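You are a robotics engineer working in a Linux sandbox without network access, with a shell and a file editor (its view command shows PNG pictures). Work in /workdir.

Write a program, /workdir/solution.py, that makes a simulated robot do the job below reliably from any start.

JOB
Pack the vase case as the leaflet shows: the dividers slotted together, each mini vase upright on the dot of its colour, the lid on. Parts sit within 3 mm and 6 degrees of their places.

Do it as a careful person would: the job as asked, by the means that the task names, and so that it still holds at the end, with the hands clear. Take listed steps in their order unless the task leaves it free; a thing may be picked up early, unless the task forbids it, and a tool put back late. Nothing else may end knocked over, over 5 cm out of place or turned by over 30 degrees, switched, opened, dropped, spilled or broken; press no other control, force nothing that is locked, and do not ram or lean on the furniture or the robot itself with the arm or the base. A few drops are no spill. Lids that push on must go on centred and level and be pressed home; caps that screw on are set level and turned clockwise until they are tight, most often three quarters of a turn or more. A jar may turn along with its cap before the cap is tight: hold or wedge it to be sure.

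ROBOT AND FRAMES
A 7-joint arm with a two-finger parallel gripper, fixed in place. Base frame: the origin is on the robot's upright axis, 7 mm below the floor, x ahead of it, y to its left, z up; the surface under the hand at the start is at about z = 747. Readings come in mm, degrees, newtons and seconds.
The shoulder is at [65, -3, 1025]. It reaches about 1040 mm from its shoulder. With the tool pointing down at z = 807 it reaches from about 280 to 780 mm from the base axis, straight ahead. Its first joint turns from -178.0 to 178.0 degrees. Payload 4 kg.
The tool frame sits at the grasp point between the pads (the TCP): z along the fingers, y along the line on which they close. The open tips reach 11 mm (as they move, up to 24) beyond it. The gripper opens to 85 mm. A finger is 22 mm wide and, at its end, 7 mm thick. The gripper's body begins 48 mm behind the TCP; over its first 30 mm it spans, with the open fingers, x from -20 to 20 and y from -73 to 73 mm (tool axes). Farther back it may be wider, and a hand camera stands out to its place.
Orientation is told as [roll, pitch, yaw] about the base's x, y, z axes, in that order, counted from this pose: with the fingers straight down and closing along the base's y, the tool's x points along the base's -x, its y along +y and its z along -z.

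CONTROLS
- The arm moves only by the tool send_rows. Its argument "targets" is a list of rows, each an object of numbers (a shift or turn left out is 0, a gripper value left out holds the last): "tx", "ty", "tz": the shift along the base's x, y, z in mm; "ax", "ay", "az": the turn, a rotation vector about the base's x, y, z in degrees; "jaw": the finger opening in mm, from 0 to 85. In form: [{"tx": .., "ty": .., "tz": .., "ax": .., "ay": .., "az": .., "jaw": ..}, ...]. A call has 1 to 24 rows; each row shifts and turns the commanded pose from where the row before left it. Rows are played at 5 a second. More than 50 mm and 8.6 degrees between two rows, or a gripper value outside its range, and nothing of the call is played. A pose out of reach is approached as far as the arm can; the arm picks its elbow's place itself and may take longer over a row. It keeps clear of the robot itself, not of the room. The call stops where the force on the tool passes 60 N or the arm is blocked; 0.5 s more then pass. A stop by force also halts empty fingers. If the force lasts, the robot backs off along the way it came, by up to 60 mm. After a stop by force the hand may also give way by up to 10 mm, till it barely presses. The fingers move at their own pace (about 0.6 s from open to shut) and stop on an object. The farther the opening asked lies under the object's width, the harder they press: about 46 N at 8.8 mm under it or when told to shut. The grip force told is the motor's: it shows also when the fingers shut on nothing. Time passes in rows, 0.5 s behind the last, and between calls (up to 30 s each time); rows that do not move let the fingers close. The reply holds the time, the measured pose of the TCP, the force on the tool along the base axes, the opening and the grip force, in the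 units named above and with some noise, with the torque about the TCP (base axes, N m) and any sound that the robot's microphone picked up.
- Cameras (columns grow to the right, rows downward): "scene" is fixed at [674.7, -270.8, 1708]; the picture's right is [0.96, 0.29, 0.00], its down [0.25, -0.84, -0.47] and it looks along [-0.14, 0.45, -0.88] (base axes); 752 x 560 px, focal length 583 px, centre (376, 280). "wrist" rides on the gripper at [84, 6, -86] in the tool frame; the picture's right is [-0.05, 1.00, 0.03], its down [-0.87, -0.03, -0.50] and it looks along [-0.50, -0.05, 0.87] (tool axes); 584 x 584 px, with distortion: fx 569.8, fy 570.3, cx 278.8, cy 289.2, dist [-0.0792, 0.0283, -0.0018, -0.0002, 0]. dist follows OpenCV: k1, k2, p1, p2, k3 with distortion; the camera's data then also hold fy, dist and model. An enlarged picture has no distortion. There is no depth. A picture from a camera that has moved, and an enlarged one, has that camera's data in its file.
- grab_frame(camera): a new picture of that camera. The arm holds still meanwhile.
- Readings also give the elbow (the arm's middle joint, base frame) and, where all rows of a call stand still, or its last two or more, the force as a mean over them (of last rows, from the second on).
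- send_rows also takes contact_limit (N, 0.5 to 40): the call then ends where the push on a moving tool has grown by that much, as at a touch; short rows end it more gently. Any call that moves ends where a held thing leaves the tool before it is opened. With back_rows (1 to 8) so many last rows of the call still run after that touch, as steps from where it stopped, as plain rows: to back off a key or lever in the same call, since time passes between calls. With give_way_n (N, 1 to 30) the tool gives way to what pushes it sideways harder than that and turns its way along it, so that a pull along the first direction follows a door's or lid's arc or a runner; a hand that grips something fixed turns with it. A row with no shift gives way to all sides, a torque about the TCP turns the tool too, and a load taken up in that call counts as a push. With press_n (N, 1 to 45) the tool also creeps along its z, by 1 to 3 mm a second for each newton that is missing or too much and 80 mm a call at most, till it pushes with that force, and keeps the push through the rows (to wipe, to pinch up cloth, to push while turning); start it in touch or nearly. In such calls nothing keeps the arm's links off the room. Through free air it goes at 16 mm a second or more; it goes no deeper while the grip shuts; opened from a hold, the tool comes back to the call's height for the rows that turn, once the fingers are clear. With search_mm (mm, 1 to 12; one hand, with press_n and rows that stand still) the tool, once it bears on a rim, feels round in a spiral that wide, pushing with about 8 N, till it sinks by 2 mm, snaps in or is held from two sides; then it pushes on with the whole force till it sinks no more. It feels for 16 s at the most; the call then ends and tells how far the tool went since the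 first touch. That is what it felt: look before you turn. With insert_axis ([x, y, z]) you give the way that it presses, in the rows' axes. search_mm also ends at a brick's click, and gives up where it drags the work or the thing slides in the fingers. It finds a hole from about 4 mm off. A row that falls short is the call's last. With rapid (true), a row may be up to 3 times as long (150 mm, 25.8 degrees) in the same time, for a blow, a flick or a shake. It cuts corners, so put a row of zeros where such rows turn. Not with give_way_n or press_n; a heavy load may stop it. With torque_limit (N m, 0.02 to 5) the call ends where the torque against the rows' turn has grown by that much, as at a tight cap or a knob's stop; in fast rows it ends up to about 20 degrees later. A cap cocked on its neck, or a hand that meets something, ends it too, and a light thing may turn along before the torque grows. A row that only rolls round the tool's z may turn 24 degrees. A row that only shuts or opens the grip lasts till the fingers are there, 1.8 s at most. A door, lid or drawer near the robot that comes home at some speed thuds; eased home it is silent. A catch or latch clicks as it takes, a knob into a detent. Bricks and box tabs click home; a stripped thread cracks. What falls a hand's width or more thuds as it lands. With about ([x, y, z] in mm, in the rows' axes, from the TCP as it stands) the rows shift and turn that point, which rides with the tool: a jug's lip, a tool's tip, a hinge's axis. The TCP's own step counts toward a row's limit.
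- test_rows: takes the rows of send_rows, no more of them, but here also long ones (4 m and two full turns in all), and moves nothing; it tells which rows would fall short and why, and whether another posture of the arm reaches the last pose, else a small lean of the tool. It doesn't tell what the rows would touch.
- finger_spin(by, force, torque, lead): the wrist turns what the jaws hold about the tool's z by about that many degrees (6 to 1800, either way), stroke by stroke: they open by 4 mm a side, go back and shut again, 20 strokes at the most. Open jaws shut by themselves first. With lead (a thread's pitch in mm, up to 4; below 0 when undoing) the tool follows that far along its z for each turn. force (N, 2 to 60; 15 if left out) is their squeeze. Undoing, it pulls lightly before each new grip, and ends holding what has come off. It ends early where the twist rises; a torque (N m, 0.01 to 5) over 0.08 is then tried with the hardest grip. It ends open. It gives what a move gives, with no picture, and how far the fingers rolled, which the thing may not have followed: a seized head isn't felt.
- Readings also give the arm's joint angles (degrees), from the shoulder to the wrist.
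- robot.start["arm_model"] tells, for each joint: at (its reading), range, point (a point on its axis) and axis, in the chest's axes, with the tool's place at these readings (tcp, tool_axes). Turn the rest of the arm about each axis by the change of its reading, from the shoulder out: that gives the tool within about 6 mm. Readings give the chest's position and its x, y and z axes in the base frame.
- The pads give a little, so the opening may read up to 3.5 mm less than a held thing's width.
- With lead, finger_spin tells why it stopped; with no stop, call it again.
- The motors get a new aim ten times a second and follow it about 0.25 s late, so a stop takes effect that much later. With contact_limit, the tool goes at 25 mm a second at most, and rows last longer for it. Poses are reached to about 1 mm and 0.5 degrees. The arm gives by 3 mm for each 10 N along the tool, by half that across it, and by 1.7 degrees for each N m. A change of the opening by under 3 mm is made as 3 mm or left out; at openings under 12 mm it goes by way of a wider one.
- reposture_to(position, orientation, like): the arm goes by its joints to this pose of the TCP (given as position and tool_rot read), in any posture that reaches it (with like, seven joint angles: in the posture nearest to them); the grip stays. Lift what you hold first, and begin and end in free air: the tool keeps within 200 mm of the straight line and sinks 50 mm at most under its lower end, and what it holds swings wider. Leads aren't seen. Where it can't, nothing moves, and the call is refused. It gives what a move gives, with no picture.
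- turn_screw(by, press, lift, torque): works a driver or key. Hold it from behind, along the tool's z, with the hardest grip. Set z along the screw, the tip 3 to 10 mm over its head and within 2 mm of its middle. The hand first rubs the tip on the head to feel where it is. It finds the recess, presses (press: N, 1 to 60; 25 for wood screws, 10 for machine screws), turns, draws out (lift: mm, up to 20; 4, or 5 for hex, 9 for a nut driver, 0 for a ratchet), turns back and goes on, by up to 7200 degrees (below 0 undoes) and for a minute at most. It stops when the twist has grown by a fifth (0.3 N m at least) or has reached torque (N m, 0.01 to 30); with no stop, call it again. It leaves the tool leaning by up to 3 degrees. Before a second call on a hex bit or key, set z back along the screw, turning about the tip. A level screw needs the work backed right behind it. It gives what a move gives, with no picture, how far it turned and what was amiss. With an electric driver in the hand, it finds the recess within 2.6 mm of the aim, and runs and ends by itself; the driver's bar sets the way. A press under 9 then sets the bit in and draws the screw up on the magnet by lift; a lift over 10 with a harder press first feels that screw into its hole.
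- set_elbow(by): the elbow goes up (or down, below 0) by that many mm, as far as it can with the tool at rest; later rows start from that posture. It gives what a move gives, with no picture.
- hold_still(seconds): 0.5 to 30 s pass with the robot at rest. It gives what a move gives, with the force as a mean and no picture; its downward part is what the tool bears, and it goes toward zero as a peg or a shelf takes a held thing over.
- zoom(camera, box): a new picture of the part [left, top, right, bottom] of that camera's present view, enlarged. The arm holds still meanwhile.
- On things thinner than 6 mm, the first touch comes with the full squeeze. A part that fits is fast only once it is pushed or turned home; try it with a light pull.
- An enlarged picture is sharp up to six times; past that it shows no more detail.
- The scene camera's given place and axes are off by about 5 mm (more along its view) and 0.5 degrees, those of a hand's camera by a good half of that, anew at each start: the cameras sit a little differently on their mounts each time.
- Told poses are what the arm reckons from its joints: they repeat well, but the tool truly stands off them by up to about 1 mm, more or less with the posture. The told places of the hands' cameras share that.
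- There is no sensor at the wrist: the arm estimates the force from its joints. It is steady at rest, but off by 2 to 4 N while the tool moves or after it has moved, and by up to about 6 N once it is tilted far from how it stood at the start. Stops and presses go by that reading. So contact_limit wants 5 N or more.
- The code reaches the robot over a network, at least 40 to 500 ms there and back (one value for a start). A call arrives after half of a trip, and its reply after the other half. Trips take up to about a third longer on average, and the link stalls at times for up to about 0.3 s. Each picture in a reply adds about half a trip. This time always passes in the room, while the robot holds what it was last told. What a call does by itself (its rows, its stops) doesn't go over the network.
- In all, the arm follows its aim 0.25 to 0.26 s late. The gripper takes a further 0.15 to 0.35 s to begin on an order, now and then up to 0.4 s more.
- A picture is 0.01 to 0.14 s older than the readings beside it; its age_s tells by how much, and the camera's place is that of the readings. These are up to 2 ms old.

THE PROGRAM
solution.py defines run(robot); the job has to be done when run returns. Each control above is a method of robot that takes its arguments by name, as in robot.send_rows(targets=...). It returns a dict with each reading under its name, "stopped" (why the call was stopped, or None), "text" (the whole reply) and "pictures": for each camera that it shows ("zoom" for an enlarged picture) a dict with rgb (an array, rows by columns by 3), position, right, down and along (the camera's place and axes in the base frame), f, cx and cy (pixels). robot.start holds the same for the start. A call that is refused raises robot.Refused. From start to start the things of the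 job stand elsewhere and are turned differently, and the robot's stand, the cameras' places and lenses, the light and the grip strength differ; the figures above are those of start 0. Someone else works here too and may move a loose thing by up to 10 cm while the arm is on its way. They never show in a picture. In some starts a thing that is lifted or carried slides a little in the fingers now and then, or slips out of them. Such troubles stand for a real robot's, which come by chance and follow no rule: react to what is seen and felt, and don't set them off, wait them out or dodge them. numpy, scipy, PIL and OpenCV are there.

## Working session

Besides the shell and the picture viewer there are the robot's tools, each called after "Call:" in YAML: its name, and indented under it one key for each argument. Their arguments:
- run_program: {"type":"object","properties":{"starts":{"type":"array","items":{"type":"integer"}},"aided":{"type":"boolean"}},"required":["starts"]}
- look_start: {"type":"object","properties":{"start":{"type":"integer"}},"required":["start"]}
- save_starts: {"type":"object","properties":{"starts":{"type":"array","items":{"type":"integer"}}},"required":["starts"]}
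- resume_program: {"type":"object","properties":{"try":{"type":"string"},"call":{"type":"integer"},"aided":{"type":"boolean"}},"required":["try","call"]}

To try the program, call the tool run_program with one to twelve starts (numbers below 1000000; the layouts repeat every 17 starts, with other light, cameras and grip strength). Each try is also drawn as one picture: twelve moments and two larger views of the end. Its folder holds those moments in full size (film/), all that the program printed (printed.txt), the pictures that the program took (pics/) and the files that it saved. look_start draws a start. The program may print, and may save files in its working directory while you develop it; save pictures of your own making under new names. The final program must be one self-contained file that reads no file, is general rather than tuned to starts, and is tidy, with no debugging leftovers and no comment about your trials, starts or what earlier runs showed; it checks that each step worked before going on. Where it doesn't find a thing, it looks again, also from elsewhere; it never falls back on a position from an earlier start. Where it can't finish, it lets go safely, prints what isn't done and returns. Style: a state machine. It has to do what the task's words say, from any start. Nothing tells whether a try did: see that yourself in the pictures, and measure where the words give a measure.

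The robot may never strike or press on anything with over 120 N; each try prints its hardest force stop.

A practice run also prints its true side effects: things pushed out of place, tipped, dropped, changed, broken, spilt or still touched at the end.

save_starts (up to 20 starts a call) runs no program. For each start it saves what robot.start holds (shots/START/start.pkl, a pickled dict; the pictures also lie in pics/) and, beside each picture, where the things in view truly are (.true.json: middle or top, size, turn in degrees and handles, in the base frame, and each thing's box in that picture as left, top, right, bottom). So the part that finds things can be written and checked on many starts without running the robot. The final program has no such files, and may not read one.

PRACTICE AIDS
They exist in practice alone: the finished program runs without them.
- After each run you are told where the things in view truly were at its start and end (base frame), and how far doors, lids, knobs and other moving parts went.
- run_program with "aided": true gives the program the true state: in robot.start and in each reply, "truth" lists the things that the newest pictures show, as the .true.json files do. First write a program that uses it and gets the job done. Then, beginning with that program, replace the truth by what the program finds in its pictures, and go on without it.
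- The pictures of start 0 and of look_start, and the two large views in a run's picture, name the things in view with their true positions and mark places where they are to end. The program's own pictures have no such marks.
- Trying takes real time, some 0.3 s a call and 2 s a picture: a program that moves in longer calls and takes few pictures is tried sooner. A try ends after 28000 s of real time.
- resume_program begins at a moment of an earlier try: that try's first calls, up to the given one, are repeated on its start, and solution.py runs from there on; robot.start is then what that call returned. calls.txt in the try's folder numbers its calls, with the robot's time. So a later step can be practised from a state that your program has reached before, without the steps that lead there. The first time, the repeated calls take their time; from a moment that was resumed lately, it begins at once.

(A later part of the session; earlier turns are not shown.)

```bash
cd /workdir && wc -l src/*.py && cat dev/build.sh && cat src/a_geometry.py src/b_arm.py
```

```text
  154 src/a_geometry.py
  162 src/b_arm.py
  174 src/c_shapes.py
  241 src/d_vision.py
  277 src/e_parts.py
  224 src/f_world.py
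   82 src/g_plan.py
  329 src/h_packer.py
 1643 total
#!/bin/bash
# dev/build.sh [final]
cd /workdir; cat src/*.py > solution.py; [ "$1" = final ] || cat dev/debug.py >> solution.py; python -c "import ast;ast.parse(open('solution.py').read())"
"""Packs the vase case: long divider, short dividers, six vases, lid.

Every part is found by fitting a model of its edges to pictures of the wrist
camera. A state machine (Packer) takes each part through find, grasp, carry,
seat, release and check. Units are mm, degrees and newtons; poses are 4 x 4
matrices in the base frame.
"""
import collections
import contextlib
import copy
import functools
import itertools
import math
from dataclasses import dataclass, replace
from enum import Enum, auto

import cv2
import numpy as np
from scipy import ndimage
from scipy.optimize import least_squares, linear_sum_assignment
from scipy.spatial import ConvexHull
from scipy.spatial.transform import Rotation

VASE_ORDER = ("yellow", "orange", "red", "purple", "blue", "green")  # steps 4 and 5 of the leaflet
TABLE_HEIGHT = 747.0  # as the job gives it; good for the first looks only

# ---------------------------------------------------------------- geometry

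X, Y, Z = np.eye(3)
DOWN = np.diag([-1.0, 1.0, -1.0, 1.0])  # the tool at roll = pitch = yaw = 0
inverse = np.linalg.inv
norm = np.linalg.norm


def shift(vector):
    pose = np.eye(4)
    pose[:3, 3] = vector
    return pose


def turn(vector):
    pose = np.eye(4)
    pose[:3, :3] = cv2.Rodrigues(np.radians(vector))[0]
    return pose


def displacement(six):
    return shift(six[:3]) @ turn(six[3:6])


def place_of(pose):
    return pose[:3, 3]


def attitude_of(pose):
    return shift(-place_of(pose)) @ pose


def turn_of(pose):
    return Rotation.from_matrix(pose[:3, :3]).as_rotvec(degrees=True)


def apply(pose, points):
    return np.asarray(points) @ pose[:3, :3].T + pose[:3, 3]


def unit(vectors):
    return vectors / np.maximum(norm(vectors, axis=-1, keepdims=True), 1e-9)


def wrap(angle):
    return (angle + 180) % 360 - 180


def heading(vector):
    return math.degrees(math.atan2(vector[1], vector[0]))


def angle_between(a, b):
    return math.degrees(math.acos(min(1.0, max(-1.0, a @ b))))


def angle_about(axis, a, b):
    return math.degrees(math.atan2(np.cross(a, b) @ axis, a @ b))


def swing(a, b):
    """The shortest turn that takes the direction a to b."""
    return unit(np.cross(a, b)) * angle_between(a, b)


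def lean_of(pose):
    return angle_between(pose[:3, 2], Z)


def gap(a, b):
    """How far two poses are apart, in mm and in degrees."""
    return norm(place_of(a) - place_of(b)), norm(turn_of(inverse(a) @ b))


def box(xs, ys, zs):
    return np.array(list(itertools.product(xs, ys, zs)), float)


def rectangle(half_x, half_y):
    return np.array([(1, -1), (1, 1), (-1, 1), (-1, -1)]) * [half_x, half_y]


def at_height(outline, z):
    return np.column_stack([outline, np.full(len(outline), float(z))])


class Solid:
    """The convex hull of some corners."""

    def __init__(self, corners):
        self.corners = np.asarray(corners, float)
        self.hull = ConvexHull(self.corners)
        self.planes = np.unique(self.hull.equations.round(6), axis=0)
        self.middle = self.corners.mean(axis=0)
        self.radius = norm(self.corners - self.middle, axis=1).max()

    def distance(self, points):
        return (points @ self.planes[:, :3].T + self.planes[:, 3]).max(axis=1)

    def hides(self, eye, points, margin=0.0, depth=1.0):
        """Which sight lines, followed to `depth` times their length, cross the solid."""
        height = self.planes[:, :3] @ eye + self.planes[:, 3] - margin
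        rate = (points - eye) @ self.planes[:, :3].T
        crossing = -height / np.where(rate == 0, 1e-12, rate)
        enters = np.where(rate < 0, crossing, 0).max(axis=1, initial=0)
        leaves = np.where(rate >= 0, crossing, depth).min(axis=1, initial=depth)
        return enters < leaves

    def creases(self):
        """The edges, each as its two ends and the normals of its two faces."""
        normals = self.hull.equations[:, :3]
        for face, neighbours in enumerate(self.hull.neighbors):
            for corner, other in enumerate(neighbours):
                if other > face and normals[face] @ normals[other] < 0.9999:
                    a, b = self.corners[np.delete(self.hull.simplices[face], corner)]
                    yield a, b, normals[face], normals[other]

    def skin(self, spacing):
        """Points all over the surface."""
        points = [self.corners]
        for a, b, c in self.corners[self.hull.simplices]:
            n = math.ceil(norm([b - a, c - a, c - b], axis=1).max() / spacing)
            shares = np.array([(i, j) for i in range(n + 1) for j in range(n + 1 - i)]) / n
            points.append(a + shares @ [b - a, c - a])
        points = np.vstack(points)
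        return points[np.unique(np.round(points / (0.7 * spacing)), axis=0, return_index=True)[1]]


# --------------------------------------------------------------------- arm

WIDE_OPEN = 85.0
ROW_KEYS = ("tx", "ty", "tz", "ax", "ay", "az")
MAX_ROWS = 24


class Trouble(Exception):
    """A step did not work as planned."""


def fingertip(opening):
    """How far the fingertips reach beyond the TCP; they swing on 57.5 mm links."""
    return math.sqrt(57.5 ** 2 - (opening / 2 - 5.5) ** 2) - 33.0


def hand_solids(opening):
    """Fingers, palm, wrist and cameras in the tool frame."""
    inner, tip = opening / 2, fingertip(opening)
    knuckle = max(61.0, inner + 31)
    sections = [(11, [(inner, tip), (inner + 7.5, tip), (inner + 7.5, tip - 38), (inner, tip - 38)]),
                (13, [(inner + 5, tip - 18), (inner + 13, tip - 18), (inner + 31, tip - 46), (inner + 5, tip - 46)]),
                (20, [(inner + 2, tip - 39), (inner + 31, tip - 46), (knuckle, -58), (knuckle, -95), (8, -80)])]
    fingers = [[(x, side * y, z) for x in (-half, half) for y, z in section]
               for side in (-1, 1) for half, section in sections]
    body = [box((-38, 38), (-43, 43), (-150, -68)), box((-47, 47), (-47, 47), (-330, -150)),
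            box((38, 110), (-24, 24), (-135, -72)), box((38, 95), (-50, 50), (-215, -155)),
            box((-72, -38), (-25, 25), (-165, -100))]
    return [Solid(corners) for corners in fingers + body]


class Arm:
    """Moves the tool by poses and keeps track of the pose it was last told."""

    def __init__(self, robot):
        self.robot = robot
        self.read(robot.start)
        self.aim = self.pose.copy()
        self.jaw = WIDE_OPEN
        model = robot.start["arm_model"]
        joints = np.array(model["point"])
        self.shoulder = np.array([*joints[0, :2], joints[1, 2]]) + robot.start["chest position"]
        self.upper_arm = norm(joints[3] - joints[1])
        self.forearm = norm(joints[5] - joints[3])
        self.hand = norm(model["tcp"] - joints[5])

    def read(self, reply):
        self.pose = shift(reply["position"])
        self.pose[:3, :3] = Rotation.from_euler("xyz", reply["tool_rot"], degrees=True).as_matrix() @ DOWN[:3, :3]
        self.joints = np.array(reply["joint angles"])
        self.force = np.array(reply["contact_force"])
        self.opening = reply["gripper_width"]
        self.squeeze = reply["finger_force"]

    def to_wrist(self, pose):
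        return place_of(pose) - self.hand * pose[:3, 2] - self.shoulder

    def posture(self, pose):
        """The joint angles for a pose, with the elbow straight up."""
        wrist = self.to_wrist(pose)
        a, b = self.upper_arm, self.forearm
        bend = math.acos(np.clip((wrist @ wrist - a * a - b * b) / (2 * a * b), -1, 1))
        rise = math.asin(unit(wrist)[2]) + math.atan2(b * math.sin(bend), a + b * math.cos(bend))
        outward = unit(wrist * [1, 1, 0])
        forearm = outward * math.cos(rise - bend) + Z * math.sin(rise - bend)
        hinge = unit(np.cross(forearm, pose[:3, 2]))
        return np.array([heading(wrist), 90 - math.degrees(rise), 0.0, math.degrees(bend),
                         -angle_about(forearm, np.cross(Z, outward), hinge), angle_between(forearm, pose[:3, 2]),
                         -angle_about(pose[:3, 2], hinge, -pose[:3, 1])])

    def reaches(self, pose):
        _, _, _, elbow, roll, wrist, twist = self.posture(pose)
        return 16 < elbow < 139 and abs(roll) < 115 and 14 < wrist < 110 and abs(twist) < 155

    def drawn_in(self, pose):
        """The pose, moved toward the shoulder by as little as it takes to reach it."""
        inward = unit((self.shoulder - place_of(pose)) * [1, 1, 0])
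        return next(filter(self.reaches, (shift(inward * way) @ pose for way in range(0, 80, 4))), pose)

    def raise_elbow(self):
        """Takes up the elbow-up posture that all planning assumes; the tool must be in free air."""
        like = np.clip(self.posture(self.aim), -165, 165)
        orientation = Rotation.from_matrix((self.aim @ DOWN)[:3, :3]).as_euler("xyz", degrees=True)
        try:
            self.read(self.robot.reposture_to(position=place_of(self.aim).tolist(),
                                              orientation=orientation.tolist(), like=like.tolist()))
        except self.robot.Refused:
            self.read(self.robot.set_elbow(by=200))

    def twist_and_lean(self, pose):
        """An attitude as the turn of the last joint, roughly, and the lean from straight down."""
        lean = swing(-Z, pose[:3, 2])
        yaw = heading((turn(-lean) @ pose)[:3, 0])
        twist = self.posture(pose)[6]
        return np.array([twist + wrap(yaw - heading(place_of(pose) - self.shoulder) - twist), *lean])

    def line(self, start, end, stride):
        """Poses along a straight line, turning the way round that the last joint allows."""
        first, last = self.twist_and_lean(start), self.twist_and_lean(end)
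        if abs(first[0]) > 150 and abs(first[0] - self.joints[6]) > 250:
            first[0] -= math.copysign(360, first[0])
        if abs(wrap(last[0] - first[0])) < 20:
            last[0] = first[0] + wrap(last[0] - first[0])

        def between(share):
            place = place_of(start) + share * (place_of(end) - place_of(start))
            twist, *lean = first + share * (last - first)
            return shift(place) @ turn(lean) @ turn(Z * (twist + heading(place - self.shoulder) + 180)) @ DOWN

        count = max(1, math.ceil(gap(start, end)[0] / stride))
        while True:
            poses = [between((i + 1) / count) for i in range(count)]
            sharpest = max(gap(a, b)[1] for a, b in zip([start] + poses, poses))
            if sharpest < 8.3:
                return poses
            count = math.ceil(count * sharpest / 8.0)

    def play(self, poses, **options):
        """Sends one row for each pose. Returns why the arm stopped early, or None."""
        for first in range(0, len(poses), MAX_ROWS):
            way = [self.aim] + poses[first:first + MAX_ROWS]
            steps = [np.r_[place_of(b) - place_of(a), turn_of(b @ inverse(a))] for a, b in zip(way, way[1:])]
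            rows = [dict(zip(ROW_KEYS, step.tolist()), jaw=float(self.jaw)) for step in steps]
            reply = self.robot.send_rows(targets=rows, **options)
            self.read(reply)
            self.aim = way[-1]
            if reply["stopped"] or "out of reach" in reply["text"]:
                self.aim = self.stopping_point(way)
                return reply["stopped"] or "out of reach"
        return None

    def stopping_point(self, way):
        """After a stop, the commanded pose lies on the way, as far along as the tool got."""
        options = []
        for a, b in zip(way, way[1:]):
            step = place_of(b) - place_of(a)
            share = np.clip((place_of(self.pose) - place_of(a)) @ step / max(step @ step, 1e-9), 0, 1)
            options.append(shift(share * step) @ a @ turn(share * turn_of(inverse(a) @ b)))
        nearest = min(options, key=lambda pose: sum(gap(pose, self.pose)))
        return nearest if max(gap(nearest, self.pose)) < 1.5 else self.pose.copy()

    def move(self, *goals, stride=45.0):
        """Goes through free air, by way of all the goals."""
        poses = [self.aim]
        for goal in goals:
            poses += self.line(poses[-1], goal, stride)
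        reason = self.play(poses[1:])
        if reason:
            raise Trouble(f"the arm did not arrive: {reason}")
        error = inverse(self.aim) @ self.pose
        trust = 1.0 if max(gap(self.aim, self.pose)) > 2 else 0.2
        self.aim = self.aim @ displacement(trust * np.r_[place_of(error), turn_of(error)])

    def feel(self, goal, limit=6.0, stride=5.0):
        """Goes slowly toward the goal. Returns whether something stopped it."""
        return self.play(self.line(self.aim, goal, stride), contact_limit=limit) is not None

    def set_jaw(self, opening):
        self.jaw = float(np.clip(opening, 0, WIDE_OPEN))
        self.play([self.aim])
```

```bash
cd /workdir && cat src/c_shapes.py src/d_vision.py
```

```text
# ------------------------------------------------------------------ shapes

# Nominal sizes of the kit; its true scale is measured on the case.
CELL = 50.0
INSIDE = np.array([75.1, 50.1])  # half the length and width of the case's floor
FLOOR, LEDGE, RIM = 6.0, 24.0, 32.9
LONG_HALF, SHORT_HALF, DIVIDER_HEIGHT = 74.5, 49.5, 29.0
VASE_HEIGHT = 54.0
LID_TOP, HANDLE_TOP = 44.5, 61.4
BOARD_SIZE, BOARD_THICKNESS = np.array([805.0, 316.0]), 9.0
CELLS = np.array([(i * CELL, j * CELL / 2, FLOOR) for i in (-1, 0, 1) for j in (-1, 1)])


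def prism(outline, low, high):
    return Solid(np.vstack([at_height(outline, low), at_height(outline, high)]))


def sides(outline, z):
    """Ends and outward normal of each side of an anticlockwise outline."""
    corners = at_height(outline, z)
    return [(a, b, unit(np.cross(b - a, Z))) for a, b in zip(corners, np.roll(corners, -1, axis=0))]


def level_edges(outline, z, facing):
    return [(a, b, outward, facing) for a, b, outward in sides(outline, z)]


def posts(outline, low, high):
    walls = sides(outline, low)
    return [(b, b + Z * (high - low), outward, following[2])
            for (_, b, outward), following in zip(walls, walls[1:] + walls[:1])]


def prism_edges(outline, low, high):
    return level_edges(outline, low, -Z) + level_edges(outline, high, Z) + posts(outline, low, high)


def border(a, b, face, outward):
    """The border of a patch of colour: an edge that is an outline from every side."""
    return a, b, face + 0.01 * outward, -face + 0.01 * outward


@dataclass
class Edges:
    """Edges with one paint on their inner side."""
    paint: str
    segments: list
    spacing: float = 2.5
    against_itself: bool = True  # whether they show in front of the thing's own body


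class Shape:
    """A part's solids, and sample points on the edges by which it is seen."""

    def __init__(self, scale, solids, groups, folds, clear=()):
        self.scale = scale
        self.opaque = [Solid(solid.corners * scale) for solid in solids]
        self.solids = self.opaque + [Solid(solid.corners * scale) for solid in clear]
        self.corners = np.vstack([solid.corners for solid in self.solids])
        self.skin = np.vstack([solid.skin(12) for solid in self.solids])
        self.middle = (self.corners.min(axis=0) + self.corners.max(axis=0)) / 2
        self.radius = norm(self.corners - self.middle, axis=1).max()
        self.symmetries = [turn(Z * 360 * k / folds) for k in range(folds)]
        self.groups = groups
        samples, owners = [], []
        for number, group in enumerate(groups):
            for a, b, first, second in group.segments:
                count = max(1, round(norm(b - a) / group.spacing))
                for i in range(count):
                    samples.append([(a + (b - a) * (i + 0.5) / count) * scale, unit(b - a), first, second])
                    owners.append(number)
        self.points, self.tangents, self.first, self.second = np.array(samples).transpose(1, 0, 2)
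        self.outward = unit(self.first + self.second)
        self.owners = np.array(owners)
        self.lone = np.array([not groups[number].against_itself for number in owners])

    def outline(self, eye):
        """The numbers of the samples that show from a point in the shape's frame."""
        sight = eye - self.points
        shown = np.flatnonzero((self.first * sight).sum(axis=1) * (self.second * sight).sum(axis=1) < 0)
        for solid in self.opaque:
            beside = self.points[shown] + 0.4 * self.outward[shown]
            ends = np.where(self.lone[shown, None], 2 * beside - eye, beside)
            shown = shown[~solid.hides(eye, ends)]
        return shown

    def squashed(self, axis, share):
        """The shape as it looks when it is pressed thinner along an axis."""
        press = np.eye(3) - share * np.outer(axis, axis)
        other = copy.copy(self)
        other.points, other.opaque = self.points @ press, [Solid(solid.corners @ press) for solid in self.opaque]
        return other

    def centre(self, pose):
        return apply(pose, self.middle)

    def resting(self, attitude, point):
        """The pose in which the shape has this attitude and rests centred on the point."""
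        pose = shift(point - self.centre(attitude)) @ attitude
        return shift(Z * (point[2] - apply(pose, self.corners)[:, 2].min())) @ pose

    def twin_near(self, pose, other):
        """Of the poses that look alike, the one nearest to another."""
        return min((pose @ symmetry for symmetry in self.symmetries), key=lambda twin: gap(twin, other)[1])


def mouth_edges(pose=np.eye(4)):
    outline = apply(pose, at_height(rectangle(11.35, 11.35), VASE_HEIGHT + 0.1))
    return [border(a, b, Z, outward) for a, b, outward in sides(outline[:, :2], outline[0, 2])]


def case_shape(scale, vases=()):
    """`vases` are the poses of those in the case; each hides its dot and shows its mouth instead."""
    body, rim, inside = rectangle(85.55, 60.5), rectangle(79.6, 54.6), rectangle(*INSIDE)
    solids = [prism(body, 0, FLOOR)]
    for (x, y), top in ((body[1], LEDGE), (rim[1], RIM)):
        for side in (-1, 1):
            solids.append(Solid(box((side * INSIDE[0], side * x), (-y, y), (0, top))))
            solids.append(Solid(box((-x, x), (side * INSIDE[1], side * y), (0, top))))
    tops = [border(a, b, Z, outward) for outline in (rim, inside[::-1]) for a, b, outward in sides(outline, RIM)]
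    vases = [shift(place_of(pose) / scale) @ attitude_of(pose) for pose in vases]
    empty = [cell for cell in CELLS if all(norm(cell - place_of(pose)) > CELL / 2 for pose in vases)]
    angles = np.radians(np.arange(0, 360, 15))
    circle = 15.45 * np.column_stack([np.cos(angles), np.sin(angles)])
    dots = [border(a, b, Z, outward) for cell in empty for a, b, outward in sides(circle + cell[:2], FLOOR + 0.1)]
    groups = [Edges("dot", dots, 4.0), Edges("wood", prism_edges(body, 0.4, LEDGE - 0.9), 3.0), Edges("light", tops, 5.0),
              Edges("dark", [edge for pose in vases for edge in mouth_edges(pose)], 4.0)]
    return Shape(scale, solids, groups, folds=2)


def divider_shapes(scale, half, slots, slots_up):
    """The divider as it shows in the open, and as it shows in the case: by its lit top alone."""
    top, middle = DIVIDER_HEIGHT, DIVIDER_HEIGHT / 2
    outline = [(half - 2, 0), (half, 2), (half, top - 2), (half - 2, top)]
    for x in sorted(slots, reverse=True):
        outline += [(x + 3.3, top), (x + 1.25, top - 3.3), (x + 1.25, middle),
                    (x - 1.25, middle), (x - 1.25, top - 3.3), (x - 3.3, top)]
    outline = np.array(outline + [(2 - half, top), (-half, top - 2), (-half, 2), (2 - half, 0)])
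    cuts = [2 - half] + [x + side * 3.3 for x in sorted(slots) for side in (-1, 1)] + [half - 2]
    teeth = list(zip(cuts[::2], cuts[1::2]))
    pieces = [box((2 - half, half - 2), (0, middle), (-1, 1)), *(box(tooth, (0, top), (-1, 1)) for tooth in teeth)]
    pieces += [box((side * half, side * (half - 3)), (2, top - 2), (-1, 1)) for side in (-1, 1)]
    stand = turn(X * 90) if slots_up else shift(Z * top) @ turn(X * -90)
    solids = [Solid(apply(stand, piece)) for piece in pieces]

    def stood(edges):
        return [(*apply(stand, [a, b]), *apply(attitude_of(stand), [first, second])) for a, b, first, second in edges]

    faces = Edges("white", stood(level_edges(outline, -1, -Z) + level_edges(outline, 1, Z)), 2.0, against_itself=False)
    strips = [border(a, b, Z, outward) for left, right in (teeth if slots_up else [(cuts[0], cuts[-1])])
              for a, b, outward in sides(rectangle((right - left) / 2, 1) + [(left + right) / 2, 0], top)]
    return Shape(scale, solids, [faces], folds=2), Shape(scale, solids, [Edges("light", strips, 2.0)], folds=2)


def vase_shape(scale, colour):
    def fourfold(*points):
        return np.vstack([apply(turn(Z * 90 * k), points) for k in range(4)])

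    body = Solid(fourfold((16.8, 16.8, 0), (21.9, 0, 12), (14.4, 14.4, 45)))
    collar = Solid(fourfold((22.3, 0, 35.2), (16.3, 14, 45), (16.3, -14, 45), (11.4, 11.4, VASE_HEIGHT)))
    facets = Edges(colour, [*body.creases(), *collar.creases()], 2.0, against_itself=False)
    return Shape(scale, [body, collar], [facets, Edges("dark", mouth_edges(), 2.0)], folds=4)


def lid_shape(scale):
    outline = rectangle(83.3, 58.1)
    handle = prism(rectangle(14.85, 8.35), LID_TOP + 0.5, HANDLE_TOP)
    band = [border(a, b, outward, facing) for z, facing in ((-0.2, -Z), (7.5, Z))
            for a, b, outward in sides(rectangle(84.1, 59.0), z)]
    groups = [Edges("handle", list(handle.creases()), 1.5), Edges("band", band, 5.0),
              Edges("haze", level_edges(outline, LID_TOP, Z) + posts(outline, 8, LID_TOP), 5.0)]
    return Shape(scale, [handle], groups, folds=2, clear=[prism(outline, 0, LID_TOP)])


# ------------------------------------------------------------------ vision

HUES = {"red": (-22, 12), "orange": (17, 35), "yellow": (41, 66),
        "green": (85, 165), "blue": (195, 230), "purple": (250, 325), "handle": (12, 33)}

GAMMA = 1.4  # with this contrast a blurred edge stays in its place

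# How far a fit may stray from its guess: shifts (mm), then turns (degrees).
FLAT_ON_BOARD = np.array([50, 50, 0.5, 0.15, 0.15, 50.0])
ABOUT_LEVEL = np.array([50, 50, 4, 1, 1, 50.0])
ANY_WAY = np.array([50, 50, 4, 10, 10, 50.0])
UNSURE = np.array([50, 50, 50, 3, 3, 50.0])


class View:
    """A picture without distortion, and the place that it was taken from."""

    def __init__(self, picture, correction=np.eye(4)):
        self.told = shift(picture["position"])
        axes = np.column_stack([picture["right"], picture["down"], picture["along"]])
        self.told[:3, :3] = Rotation.from_matrix(axes).as_matrix()
        self.pose = self.told @ correction
        self.f = picture["f"]
        self.centre = np.array([picture["cx"], picture["cy"]]) - 0.5
        self.hand = []  # (solid, pose) of whatever rides in front of the lens
        rgb = picture["rgb"]
        self.size = np.array(rgb.shape[1::-1])
        if "dist" in picture:
            lens = np.array([[self.f, 0, self.centre[0]], [0, picture["fy"], self.centre[1]], [0, 0, 1]])
            ideal = lens.copy()
            ideal[1, 1] = self.f
            maps = cv2.initUndistortRectifyMap(lens, np.asarray(picture["dist"], float), None, ideal,
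                                               self.size.tolist(), cv2.CV_32FC1)
            rgb = cv2.remap(rgb, *maps, cv2.INTER_CUBIC, borderMode=cv2.BORDER_REPLICATE)
        self.rgb = cv2.GaussianBlur(rgb.astype(np.float32) / 255, (0, 0), 0.7)
        self.hsv = cv2.cvtColor(self.rgb, cv2.COLOR_RGB2HSV)
        self.paints = {}

    @property
    def eye(self):
        return place_of(self.pose)

    def project(self, points):
        """Pixels of points, and the pixels per mm there."""
        local = (points - self.eye) @ self.pose[:3, :3]
        density = self.f / np.maximum(local[..., 2:], 1.0)
        return local[..., :2] * density + self.centre, density[..., 0]

    def rays(self, pixels):
        flat = (pixels - self.centre) / self.f
        return flat @ self.pose[:3, :2].T + self.pose[:3, 2]

    def on_level(self, pixels, z):
        rays = self.rays(pixels)
        return self.eye + rays * (z - self.eye[2]) / np.minimum(rays[..., 2:], -1e-3)

    def frames(self, pixels, margin=4):
        return ((pixels > margin) & (pixels < self.size - 1 - margin)).all(axis=-1)

    def shows(self, points, blockers=()):
        """Which points are in the picture and behind neither the hand nor a blocker."""
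        shown = self.frames(self.project(points)[0])
        if not shown.any():
            return shown
        middle = points[shown].mean(axis=0)
        spread = norm(points[shown] - middle, axis=1).max()
        for solid, pose in [*self.hand, *blockers]:
            aside = norm(np.cross(apply(pose, solid.middle) - self.eye, unit(middle - self.eye)))
            if aside < solid.radius + spread:
                back = inverse(pose)
                shown[shown] = ~solid.hides(apply(back, self.eye), apply(back, points[shown]), margin=1.0, depth=0.99)
        return shown

    def white_lines(self):
        """The ends of the straight edges that have white on one side."""
        found = cv2.createLineSegmentDetector().detect((self.rgb.min(axis=2) * 255).astype(np.uint8))[0]
        if found is None:
            return []
        ends = found.reshape(-1, 2, 2)
        across = unit(ends[:, 1] - ends[:, 0])[:, ::-1] * [1, -1]
        beside = ends.mean(axis=1, keepdims=True) + across[:, None] * np.array([[-2], [-1], [1], [2]])
        return ends[sample(self.paint("white"), beside).max(axis=1) > 0.85]

    def paint(self, name):
        """A picture of how much each pixel looks like the named material."""
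        if name not in self.paints:
            self.paints[name] = self.mix_paint(name).astype(np.float32)
        return self.paints[name]

    def mix_paint(self, name):
        hue, saturation, value = self.hsv.transpose(2, 0, 1)
        if name in HUES:
            low, high = HUES[name]
            beyond = np.abs(wrap(hue - (low + high) / 2)) - (high - low) / 2
            return np.clip(1 - beyond / 6, 0, 1) * saturation * np.clip(value / 0.12, 0, 1)
        if name == "dot":
            return np.maximum(saturation, 1.6 * sum(self.paint(colour) for colour in ("green", "blue", "purple")))
        if name == "white":
            return (1 - saturation) * np.clip((value - 0.1) / 0.3, 0, 1) + 0.25 * value
        if name == "wood":
            return np.clip((self.rgb[..., 0] - self.rgb[..., 2]) / 0.04, 0, 1) * np.clip((0.7 - saturation) / 0.1, 0, 1)
        if name == "band":
            return cv2.cvtColor(self.rgb, cv2.COLOR_RGB2Lab)[..., 1] / 40
        if name == "haze":
            return 2.5 * self.rgb.min(axis=2)
        return {"dark": -0.3, "light": 0.5}[name] * np.log(value + 0.05)


def sample(image, pixels):
    pixels = np.asarray(pixels, np.float32)
    return cv2.remap(image, pixels[..., 0], pixels[..., 1], cv2.INTER_LINEAR, borderMode=cv2.BORDER_REPLICATE)


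class Match:
    """The edges in a view that lie within `span` mm of a shape's expected outline."""

    def __init__(self, view, shape, pose, span, blockers):
        self.eye = view.eye
        shown = shape.outline(apply(inverse(pose), view.eye))
        self.possible = len(shown)
        shown = shown[view.shows(apply(pose, shape.points[shown]), blockers)]
        self.points, self.owners = shape.points[shown], shape.owners[shown]
        self.weights, self.planes, self.grain = np.zeros(len(shown)), np.zeros((len(shown), 3)), np.ones(len(shown))
        if len(shown):
            self.search(view, shape, pose, span, shown)

    def search(self, view, shape, pose, span, shown):
        pixels, density = view.project(apply(pose, self.points))
        along = unit(view.project(apply(pose, self.points + 0.1 * shape.tangents[shown]))[0] - pixels)
        outward = view.project(apply(pose, self.points + 0.1 * shape.outward[shown]))[0] - pixels
        across = along[:, ::-1] * [1, -1]
        across *= np.where((across * outward).sum(axis=1, keepdims=True) < 0, -1, 1)
        reach = np.clip(span * density, 2.5, 60)[:, None]
        steps = np.arange(-math.ceil(reach.max()) - 3, math.ceil(reach.max()) + 4)
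        lines = pixels[:, None] + across[:, None] * steps[:, None]

        colours = sum(sample(view.rgb, lines + k * along[:, None]) for k in (-1, 1)) / 2 + 0.01
        change = norm(colours[:, 3:-1] ** GAMMA - colours[:, 1:-3] ** GAMMA, axis=2)
        before, here, after = change[:, :-2], change[:, 1:-1], change[:, 2:]
        contrast = norm(np.sqrt(colours[:, 4:-2]) - np.sqrt(colours[:, 2:-4]), axis=2)
        score = (here >= before) * (here > after) * np.clip((contrast - 0.012) / (contrast + 0.03), 0, 1)
        for number, group in enumerate(shape.groups):
            own = self.owners == number
            if own.any():
                paint = sample(view.paint(group.paint), lines[own])
                inner = np.maximum(paint[:, :-6], paint[:, 1:-5])
                outer = np.minimum(paint[:, 6:], paint[:, 5:-1])
                fall = inner * (1 - 0.6 * outer) if group.paint == "wood" else (inner - outer - 0.02) / 0.12
                score[own] *= np.clip(fall, 0, 1)
        steps = steps[3:-3]
        best = (score * np.clip(1 - 0.6 * (steps / reach) ** 2, 0, 1)).argmax(axis=1)
        pick = np.arange(len(best)), best
        bend = np.maximum(2 * here[pick] - before[pick] - after[pick], 1e-6)
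        offsets = steps[best] + np.clip((after[pick] - before[pick]) / (2 * bend), -0.5, 0.5)
        found = pixels + across * offsets[:, None]
        self.planes = unit(np.cross(view.rays(found), view.rays(found + along)))
        self.weights = score[pick]
        self.grain = 1 / density

    def misses(self, pose):
        """How far each model point is from the plane of sight through its edge."""
        return ((apply(pose, self.points) - self.eye) * self.planes).sum(axis=1)

    def hits(self, pose, slack=0.45):
        return (self.weights > 0.12) & (np.abs(self.misses(pose)) < slack + 0.8 * self.grain)


@dataclass
class Sighting:
    pose: np.ndarray
    support: float  # share of the expected edges that were found
    shown: float  # share of the outline that was in view
    merit: float  # found edges less missing ones
    match: Match

    @property
    def error(self):
        """From 0, where strong edges lie all along the outline, to 1."""
        closeness = np.clip(1 - (self.match.misses(self.pose) / (0.5 + self.match.grain)) ** 2, 0, 1)
        return 1 - (np.sqrt(self.match.weights) * closeness).sum() / (len(closeness) + 3)


def best_of(sightings):
    return min(sightings, key=lambda sighting: sighting.error)


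def fit(view, shape, guess, freedom, span, blockers=(), axes=np.eye(4)):
    """Moves the shape from the guess onto the view's edges. `freedom` counts along `axes`."""
    centre = shape.centre(guess)
    frame = shift(centre) @ attitude_of(axes)
    local = inverse(frame) @ guess
    stiffness = np.diag(1 / freedom ** 2)
    offset, pose = np.zeros(6), guess
    spans = [span * 0.62 ** k for k in range(8) if span * 0.62 ** k > 1.5] + [1.2, 1.0]
    for span in spans:
        match = Match(view, shape, pose, span, blockers)
        for softness in (0.6, 0.4, 0.25):
            misses = match.misses(pose)
            weights = match.weights / (1 + (misses / np.maximum(softness * span, 0.6 * match.grain)) ** 2) ** 2
            planes = match.planes @ frame[:3, :3]
            levers = apply(turn(offset[3:]) @ local, match.points)
            slopes = np.hstack([planes, np.radians(np.cross(levers, planes))])
            step = np.linalg.solve((slopes.T * weights) @ slopes + stiffness,
                                   -(slopes.T * weights) @ misses - stiffness @ offset)
            offset = np.r_[offset[:3] + step[:3], turn_of(turn(step[3:]) @ turn(offset[3:]))]
            pose = frame @ displacement(offset) @ local
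    hits = match.hits(pose)
    return Sighting(pose, hits.sum() / max(len(hits), 12), len(hits) / max(match.possible, 1),
                    hits.sum() - (~hits).sum(), match)


def recognise(view, shape, guesses, freedom, span, blockers=(), tries=4):
    """Fits the most promising of many guesses; the best sighting comes first."""
    def promise(guess):
        match = Match(view, shape, guess, span, blockers)
        return (match.weights * (1 - 0.5 * np.abs(match.misses(guess)) / span) - 0.25).sum()

    if len(guesses) > tries:
        guesses = sorted(guesses, key=promise, reverse=True)[:tries]
    return sorted((fit(view, shape, guess, freedom, span, blockers) for guess in guesses), key=lambda s: -s.merit)


def spots(view, paint, z, radius, count):
    """Where, at height z, the view shows round patches of a paint; the clearest first."""
    step = 3.0
    corners = view.on_level(box((0, view.size[0]), (0, view.size[1]), (0,))[:, :2], z)
    low, high = (np.clip(extreme(corners, axis=0), view.eye - 500, view.eye + 500) for extreme in (np.min, np.max))
    grid = np.stack(np.meshgrid(np.arange(low[0], high[0] + step, step), np.arange(low[1], high[1] + step, step), z),
                    axis=-1)[:, :, 0]
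    pixels = view.project(grid)[0]
    framed = view.frames(pixels).astype(np.float32)
    strength = sample(view.paint(paint), pixels) ** 2 * framed

    def mean(reach):
        return cv2.GaussianBlur(strength, (0, 0), reach / step) / (cv2.GaussianBlur(framed, (0, 0), reach / step) + 1e-3)

    contrast = (mean(0.6 * radius) - 1.2 * mean(1.6 * radius)) * framed
    peaks = (contrast == ndimage.maximum_filter(contrast, round(2 * radius / step))) & (contrast > 0.012)
    return grid[peaks][np.argsort(-contrast[peaks])][:count]
```

```bash
cd /workdir && cat src/e_parts.py
```

```text
# ------------------------------------------------------------------- parts


@dataclass
class Grasp:
    tool: np.ndarray  # the tool in the frame of the held part
    width: float  # of the part between the pads
    opened: float  # the jaw on the way to the part
    shut: float
    cost: float
    bank: float = 0.0  # how far the closing fingers tip the part about its x

    @property
    def loose(self):
        return self.width + 6

    def holds(self, opening):
        return self.shut + 0.7 < opening < self.width + 4

    def at(self, pose):
        """The tool pose for taking a part that has this pose."""
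        return pose @ shift(Z * 5) @ turn(X * self.bank) @ shift(-Z * 5) @ self.tool


def pinch(point, roll, pitch, depth, width):
    """The tool pose whose fingertips reach `depth` past a point of a part."""
    return shift(point) @ turn(Z * roll) @ turn(Y * pitch) @ DOWN @ shift(Z * (depth - fingertip(width)))


class Part:
    """A thing of the job. Its frame is at the middle of its foot, z up."""
    needed = 0.7  # support at which a sighting counts
    good_sides, best_slant = (), 18
    freedom = FLAT_ON_BOARD
    restarts = box((0, -5, 5), (0, -5, 5), (0,))
    play = np.array([4, 1, 4, 3, 12, 12.0])  # how it can shift in the fingers, along the tool's axes
    slides = box((0, -4, 4, -8, 8), (0,), (0, 5))
    squashes = (0,)  # shares of its width by which it may give in the grip
    seat_play = FLAT_ON_BOARD  # how it can shift in its seat
    hover = 0.0  # height over its seat from which it is aimed
    entered = 3.5  # height over its seat below which it is past all edges
    slack = (1, 1, 1)  # how far to rub it along x and y and about z
    tolerance = 2.2  # how far beside its seat it may be let go
    press = 0.0  # force with which it is pushed home

    def __init__(self, name, shape, seat=None):
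        self.name, self.shape, self.seat = name, shape, seat
        self.seated_shape = shape
        self.pose = None  # where it was seen last
        self.origin = None  # where it was picked up last
        self.missing = True
        self.packed = False

    def standing(self, point, yaw):
        return self.shape.resting(turn(Z * yaw), point)

    def best_side(self, bearing):
        """The side from which it shows best, counted from the far side."""
        return min((wrap(heading(self.pose[:3, 0]) + side - bearing) for side in self.good_sides), key=abs, default=0)

    def refit(self, view, world):
        """Fits the part near its pose, from several starts so as not to settle on a neighbouring edge."""
        blockers = world.blockers(self)
        return world.settled(view, self, best_of(fit(view, self.shape, self.pose @ shift(step), self.freedom, 3.5, blockers)
                                                 for step in self.restarts))

    def refit_held(self, view, tool, in_hand, blockers):
        """Fits the part in the fingers, where it may have slid and may be squashed."""
        shapes = [self.shape.squashed(in_hand[1, :3], share) for share in self.squashes]
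        slid = best_of(fit(view, shapes[0], tool @ shift(slide) @ in_hand, self.play, 2.4, blockers, tool)
                       for slide in self.slides)
        guess = shift(self.shape.centre(slid.pose) - self.shape.centre(tool @ in_hand)) @ tool @ in_hand
        return best_of([slid, *(fit(view, shape, guess, self.play, 2.4, blockers, tool) for shape in shapes[1:])])

    def stopovers(self, places):
        """Poses in which it may be put down to be taken anew, the better kind first."""
        return [[self.standing(place, yaw) for place in places for yaw in range(0, 360, 30)]]

    def rubbing(self):
        """Small shifts and turns that cover all ways in which it may be off its seat."""
        time = np.linspace(0, 2 * math.pi, 48)
        steps = np.zeros((len(time), 6))
        steps[:, [0, 1, 5]] = np.sin(time[:, None] * [2, 5, 3]) * self.slack
        return steps


class Case(Part):
    needed = 0.55

    def __init__(self, scale):
        super().__init__("case", case_shape(scale))
        self.colours = None  # of the dots, in the order of CELLS

    def sightings(self, view, world):
        """Any two neighbouring dots, or packed vases, suggest where the case is."""
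        scale = self.shape.scale
        marks = np.vstack([spots(view, colour, world.mark_height(colour), 16, 3) for colour in VASE_ORDER])
        marks = marks[world.on_table(marks)] * [1, 1, 0] + Z * world.level
        cells = CELLS * [scale, scale, 0]
        options = []
        for (a, b), (c, d) in itertools.product(itertools.combinations(marks, 2), itertools.combinations(cells, 2)):
            if norm(c - d) < 1.1 * CELL * scale and abs(norm(a - b) - norm(c - d)) < 8:
                guess = shift((a + b) / 2) @ turn(Z * (heading(b - a) - heading(d - c))) @ shift(-(c + d) / 2)
                apart = norm(apply(guess, cells)[:, None] - marks, axis=2).min(axis=1)
                options.append((np.minimum(apart, 15).sum(), guess))
        guesses = [self.by_colours(view, guess, world)
                   for misfit, guess in sorted(options, key=lambda option: option[0])[:16] if misfit < 58]
        return recognise(view, self.shape, guesses, ABOUT_LEVEL, 9)

    def by_colours(self, view, pose, world):
        """The pose, turned the way round in which the colours match."""
        if self.colours is None:
            return pose
        columns = [VASE_ORDER.index(colour) for colour in self.colours]
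        return max((pose @ twin for twin in self.shape.symmetries),
                   key=lambda twin: self.colour_table(view, twin, world)[range(len(CELLS)), columns].sum())

    def fill(self, vases):
        self.shape = self.seated_shape = case_shape(self.shape.scale, [inverse(self.pose) @ vase.pose for vase in vases])

    def colour_table(self, view, pose, world):
        """How much each cell (rows) shows each colour (columns)."""
        ring = at_height(rectangle(6, 6), 0)
        table = np.zeros((len(CELLS), len(VASE_ORDER)))
        for column, colour in enumerate(VASE_ORDER):
            middles = apply(pose, CELLS * self.shape.scale) * [1, 1, 0] + Z * world.mark_height(colour)
            table[:, column] = sample(view.paint(colour), view.project(middles[:, None] + ring)[0]).mean(axis=1)
        return table ** 2


class Divider(Part):
    needed = 0.62
    good_sides, best_slant = (-120, -90, -60, 60, 90, 120), 25
    play = np.array([0.01, 0.5, 0.01, 0.1, 0.01, 0.2])
    slides = [0 * X]
    seat_play = np.array([0.2, 5, 0.1, 0.1, 0.1, 50])
    hover = RIM - FLOOR + 8
    entered = 9.0
    slack = (0.8, 1, 0.8)
    press = 8.0

    def __init__(self, name, scale, seat, crosswise):
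        self.half = (SHORT_HALF if crosswise else LONG_HALF) * scale
        self.crosswise = crosswise
        slots = (0,) if crosswise else (-CELL / 2, CELL / 2)
        shape, in_case = divider_shapes(scale, self.half / scale, slots, slots_up=not crosswise)
        super().__init__(name, shape, seat)
        self.seated_shape = in_case

    def refit(self, view, world):
        if world.in_case(place_of(self.pose)):
            return fit(view, self.seated_shape, self.pose, self.seat_play, 3.5, world.blockers(self), self.pose)
        return super().refit(view, world)

    def sightings(self, view, world):
        """Each straight white edge may be the top or the foot of a divider."""
        height = DIVIDER_HEIGHT * self.shape.scale
        guesses = []
        for pixels in view.white_lines():
            for z in (0, height):
                a, b = view.on_level(pixels, world.level + z) - Z * z
                if 25 < norm(b - a) < 2 * self.half + 10 and world.on_table(np.array([a, b])).all():
                    inward = unit(b - a) * (self.half - 2)
                    guesses += [self.standing(middle, heading(b - a)) for middle in (a + inward, b - inward)]
        seen = recognise(view, self.shape, guesses, FLAT_ON_BOARD, 4, tries=10)
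        return [sighting for sighting in seen if self.ends_show(view, sighting.pose)]

    def ends_show(self, view, pose):
        """Whether the white stops at both ends, so that this is no piece of something longer."""
        top = DIVIDER_HEIGHT * self.shape.scale - 2
        points = apply(pose, [[(side * (self.half + x), 0, top) for x in (-8, -5, 5, 8)] for side in (-1, 1)])
        colours = sample(view.rgb, view.project(points)[0])
        change = norm(colours[:, :2].mean(axis=1) - colours[:, 2:].mean(axis=1), axis=1)
        return view.shows(points.reshape(-1, 3)).all() and change.min() > 0.15

    def grasps(self):
        """By the faces, with one tip in the camera's view and the fingers clear of the crossings."""
        top = DIVIDER_HEIGHT * self.shape.scale
        offsets = (25, 33, 18) if self.crosswise else (12, 45, 58)
        return [Grasp(twin @ pinch((-x, 0, top), 0, 0, 15, 2), 2, 13, 0, abs(x - offsets[0]) + 12 * abs(bank), bank)
                for twin in self.shape.symmetries for x in offsets for bank in np.arange(-7.5, 8, 1.5)]

    def stopovers(self, places):
        """It stands up only where it came from."""
        return [] if self.origin is None else [[self.origin]]

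    def tip(self, in_hand):
        """The lower corner of the end that the camera sees, in the tool frame."""
        return max(apply(in_hand, [(side * self.half, 0, 2) for side in (-1, 1)]), key=lambda corner: corner[0])

    def slide(self, view, tool, in_hand, colour):
        """How far it has slid lengthwise, read from where its tip ends in front of a dot of that colour."""
        slides = np.arange(-12, 12, 0.2)
        points = self.tip(in_hand) + box(slides, (-4.5, 0, 4.5), (0,)).reshape(-1, 3, 3)
        left, middle, right = sample(view.paint(colour), view.project(apply(tool, points))[0]).T
        covered = 0.55 * np.minimum(left, right) - middle
        return slides[np.argmax(np.cumsum(covered) - 0.05 * abs(slides))]


class Vase(Part):
    freedom = ANY_WAY
    restarts = [0 * X, 4 * X, -4 * X, 4 * Y, -4 * Y]
    squashes = (0.045, 0.015, 0.03, 0.06, 0.075)
    hover = VASE_HEIGHT + 8
    tolerance = 1.6

    def __init__(self, colour, scale, seat):
        super().__init__(f"{colour} vase", vase_shape(scale, colour), seat)
        self.colour = colour

    def sightings(self, view, world):
        seen = []
        for spot in spots(view, self.colour, world.level + 27, 24, 5):
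            if not world.on_table(spot):
                continue
            foot = spot * [1, 1, 0] + Z * world.grounds(self, spot)[0]
            seen += recognise(view, self.shape, [self.standing(foot, yaw) for yaw in (0, 30, 60)], ANY_WAY, 12)
            if max(sighting.support for sighting in seen) < 0.85:
                attitudes = [turn(Z * yaw) @ turn(Y * lean) @ turn(Z * roll) for yaw in range(0, 360, 30)
                             for lean in (20, 90) for roll in (-21, 21)]
                attitudes += [turn(Z * yaw) @ turn(Y * 180) for yaw in (0, 30, 60)]
                guesses = [self.shape.resting(attitude, foot) for attitude in attitudes]
                seen += recognise(view, self.shape, guesses, ANY_WAY, 10, tries=10)
        return sorted(seen, key=lambda sighting: -sighting.merit)

    def stopovers(self, places):
        lying = [self.shape.resting(turn(Z * yaw) @ turn(Y * 92) @ turn(Z * roll) @ twin, place)
                 for place in places[:2] for yaw in range(0, 360, 45) for roll in (-21, 21) for twin in self.shape.symmetries]
        return super().stopovers(places) + [[pose for pose in lying if pose[:2, 2] @ unit(pose[:2, 3]) < 0]]

    def grasps(self):
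        """Across two corners, which leaves room in a full case; lightly, for the vase is paper."""
        scale = self.shape.scale
        grasps = []
        for roll in np.arange(0, 360, 22.5):
            if roll % 90 == 0:
                continue
            by_corners = roll % 90 == 45
            width = (43 if by_corners else 40.5) * scale
            for pitch in (0, 15, 25, 35, 45, 60, 70, 90, 105, 120, 135):
                height = np.interp(pitch, (0, 15, 45, 60), (DIVIDER_HEIGHT * scale + 12, 38, 33, 28))
                for side, room in itertools.product({-pitch, pitch}, (17, 10)):
                    cost = pitch + 30 * (not by_corners) + (17 - room) * 3
                    grasps.append(Grasp(pinch(Z * height, roll, side, 9, width), width, width + room, width - 5.2, cost))
        return grasps


class Lid(Part):
    needed = 0.45
    good_sides, best_slant = (-130, -50, 50, 130), 35
    play = np.array([3, 0.5, 0.3, 0.1, 2, 0.1])
    hover = FLOOR + VASE_HEIGHT - LEDGE + 8
    entered = 5.0
    slack = (1.2, 1, 0.7)
    press = 15.0

    def __init__(self, scale, seat):
        super().__init__("lid", lid_shape(scale), seat)

    def sightings(self, view, world):
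        seen = []
        for spot in spots(view, "handle", world.level + 55, 12, 6):
            if world.on_table(spot):
                guesses = [self.standing(spot - Z * 55, yaw) for yaw in range(0, 180, 9)]
                seen += recognise(view, self.shape, guesses, FLAT_ON_BOARD, 9, tries=2)
        return sorted(seen, key=lambda sighting: -sighting.merit)

    def grasps(self):
        scale = self.shape.scale
        tips = Z * (LID_TOP * scale + 3)
        return [Grasp(pinch(tips, roll, 0, 0, width * scale), width * scale, width + 16, width * scale - 8, width)
                for roll, width in ((0, 17.3), (180, 17.3), (90, 30.3), (270, 30.3))]
```

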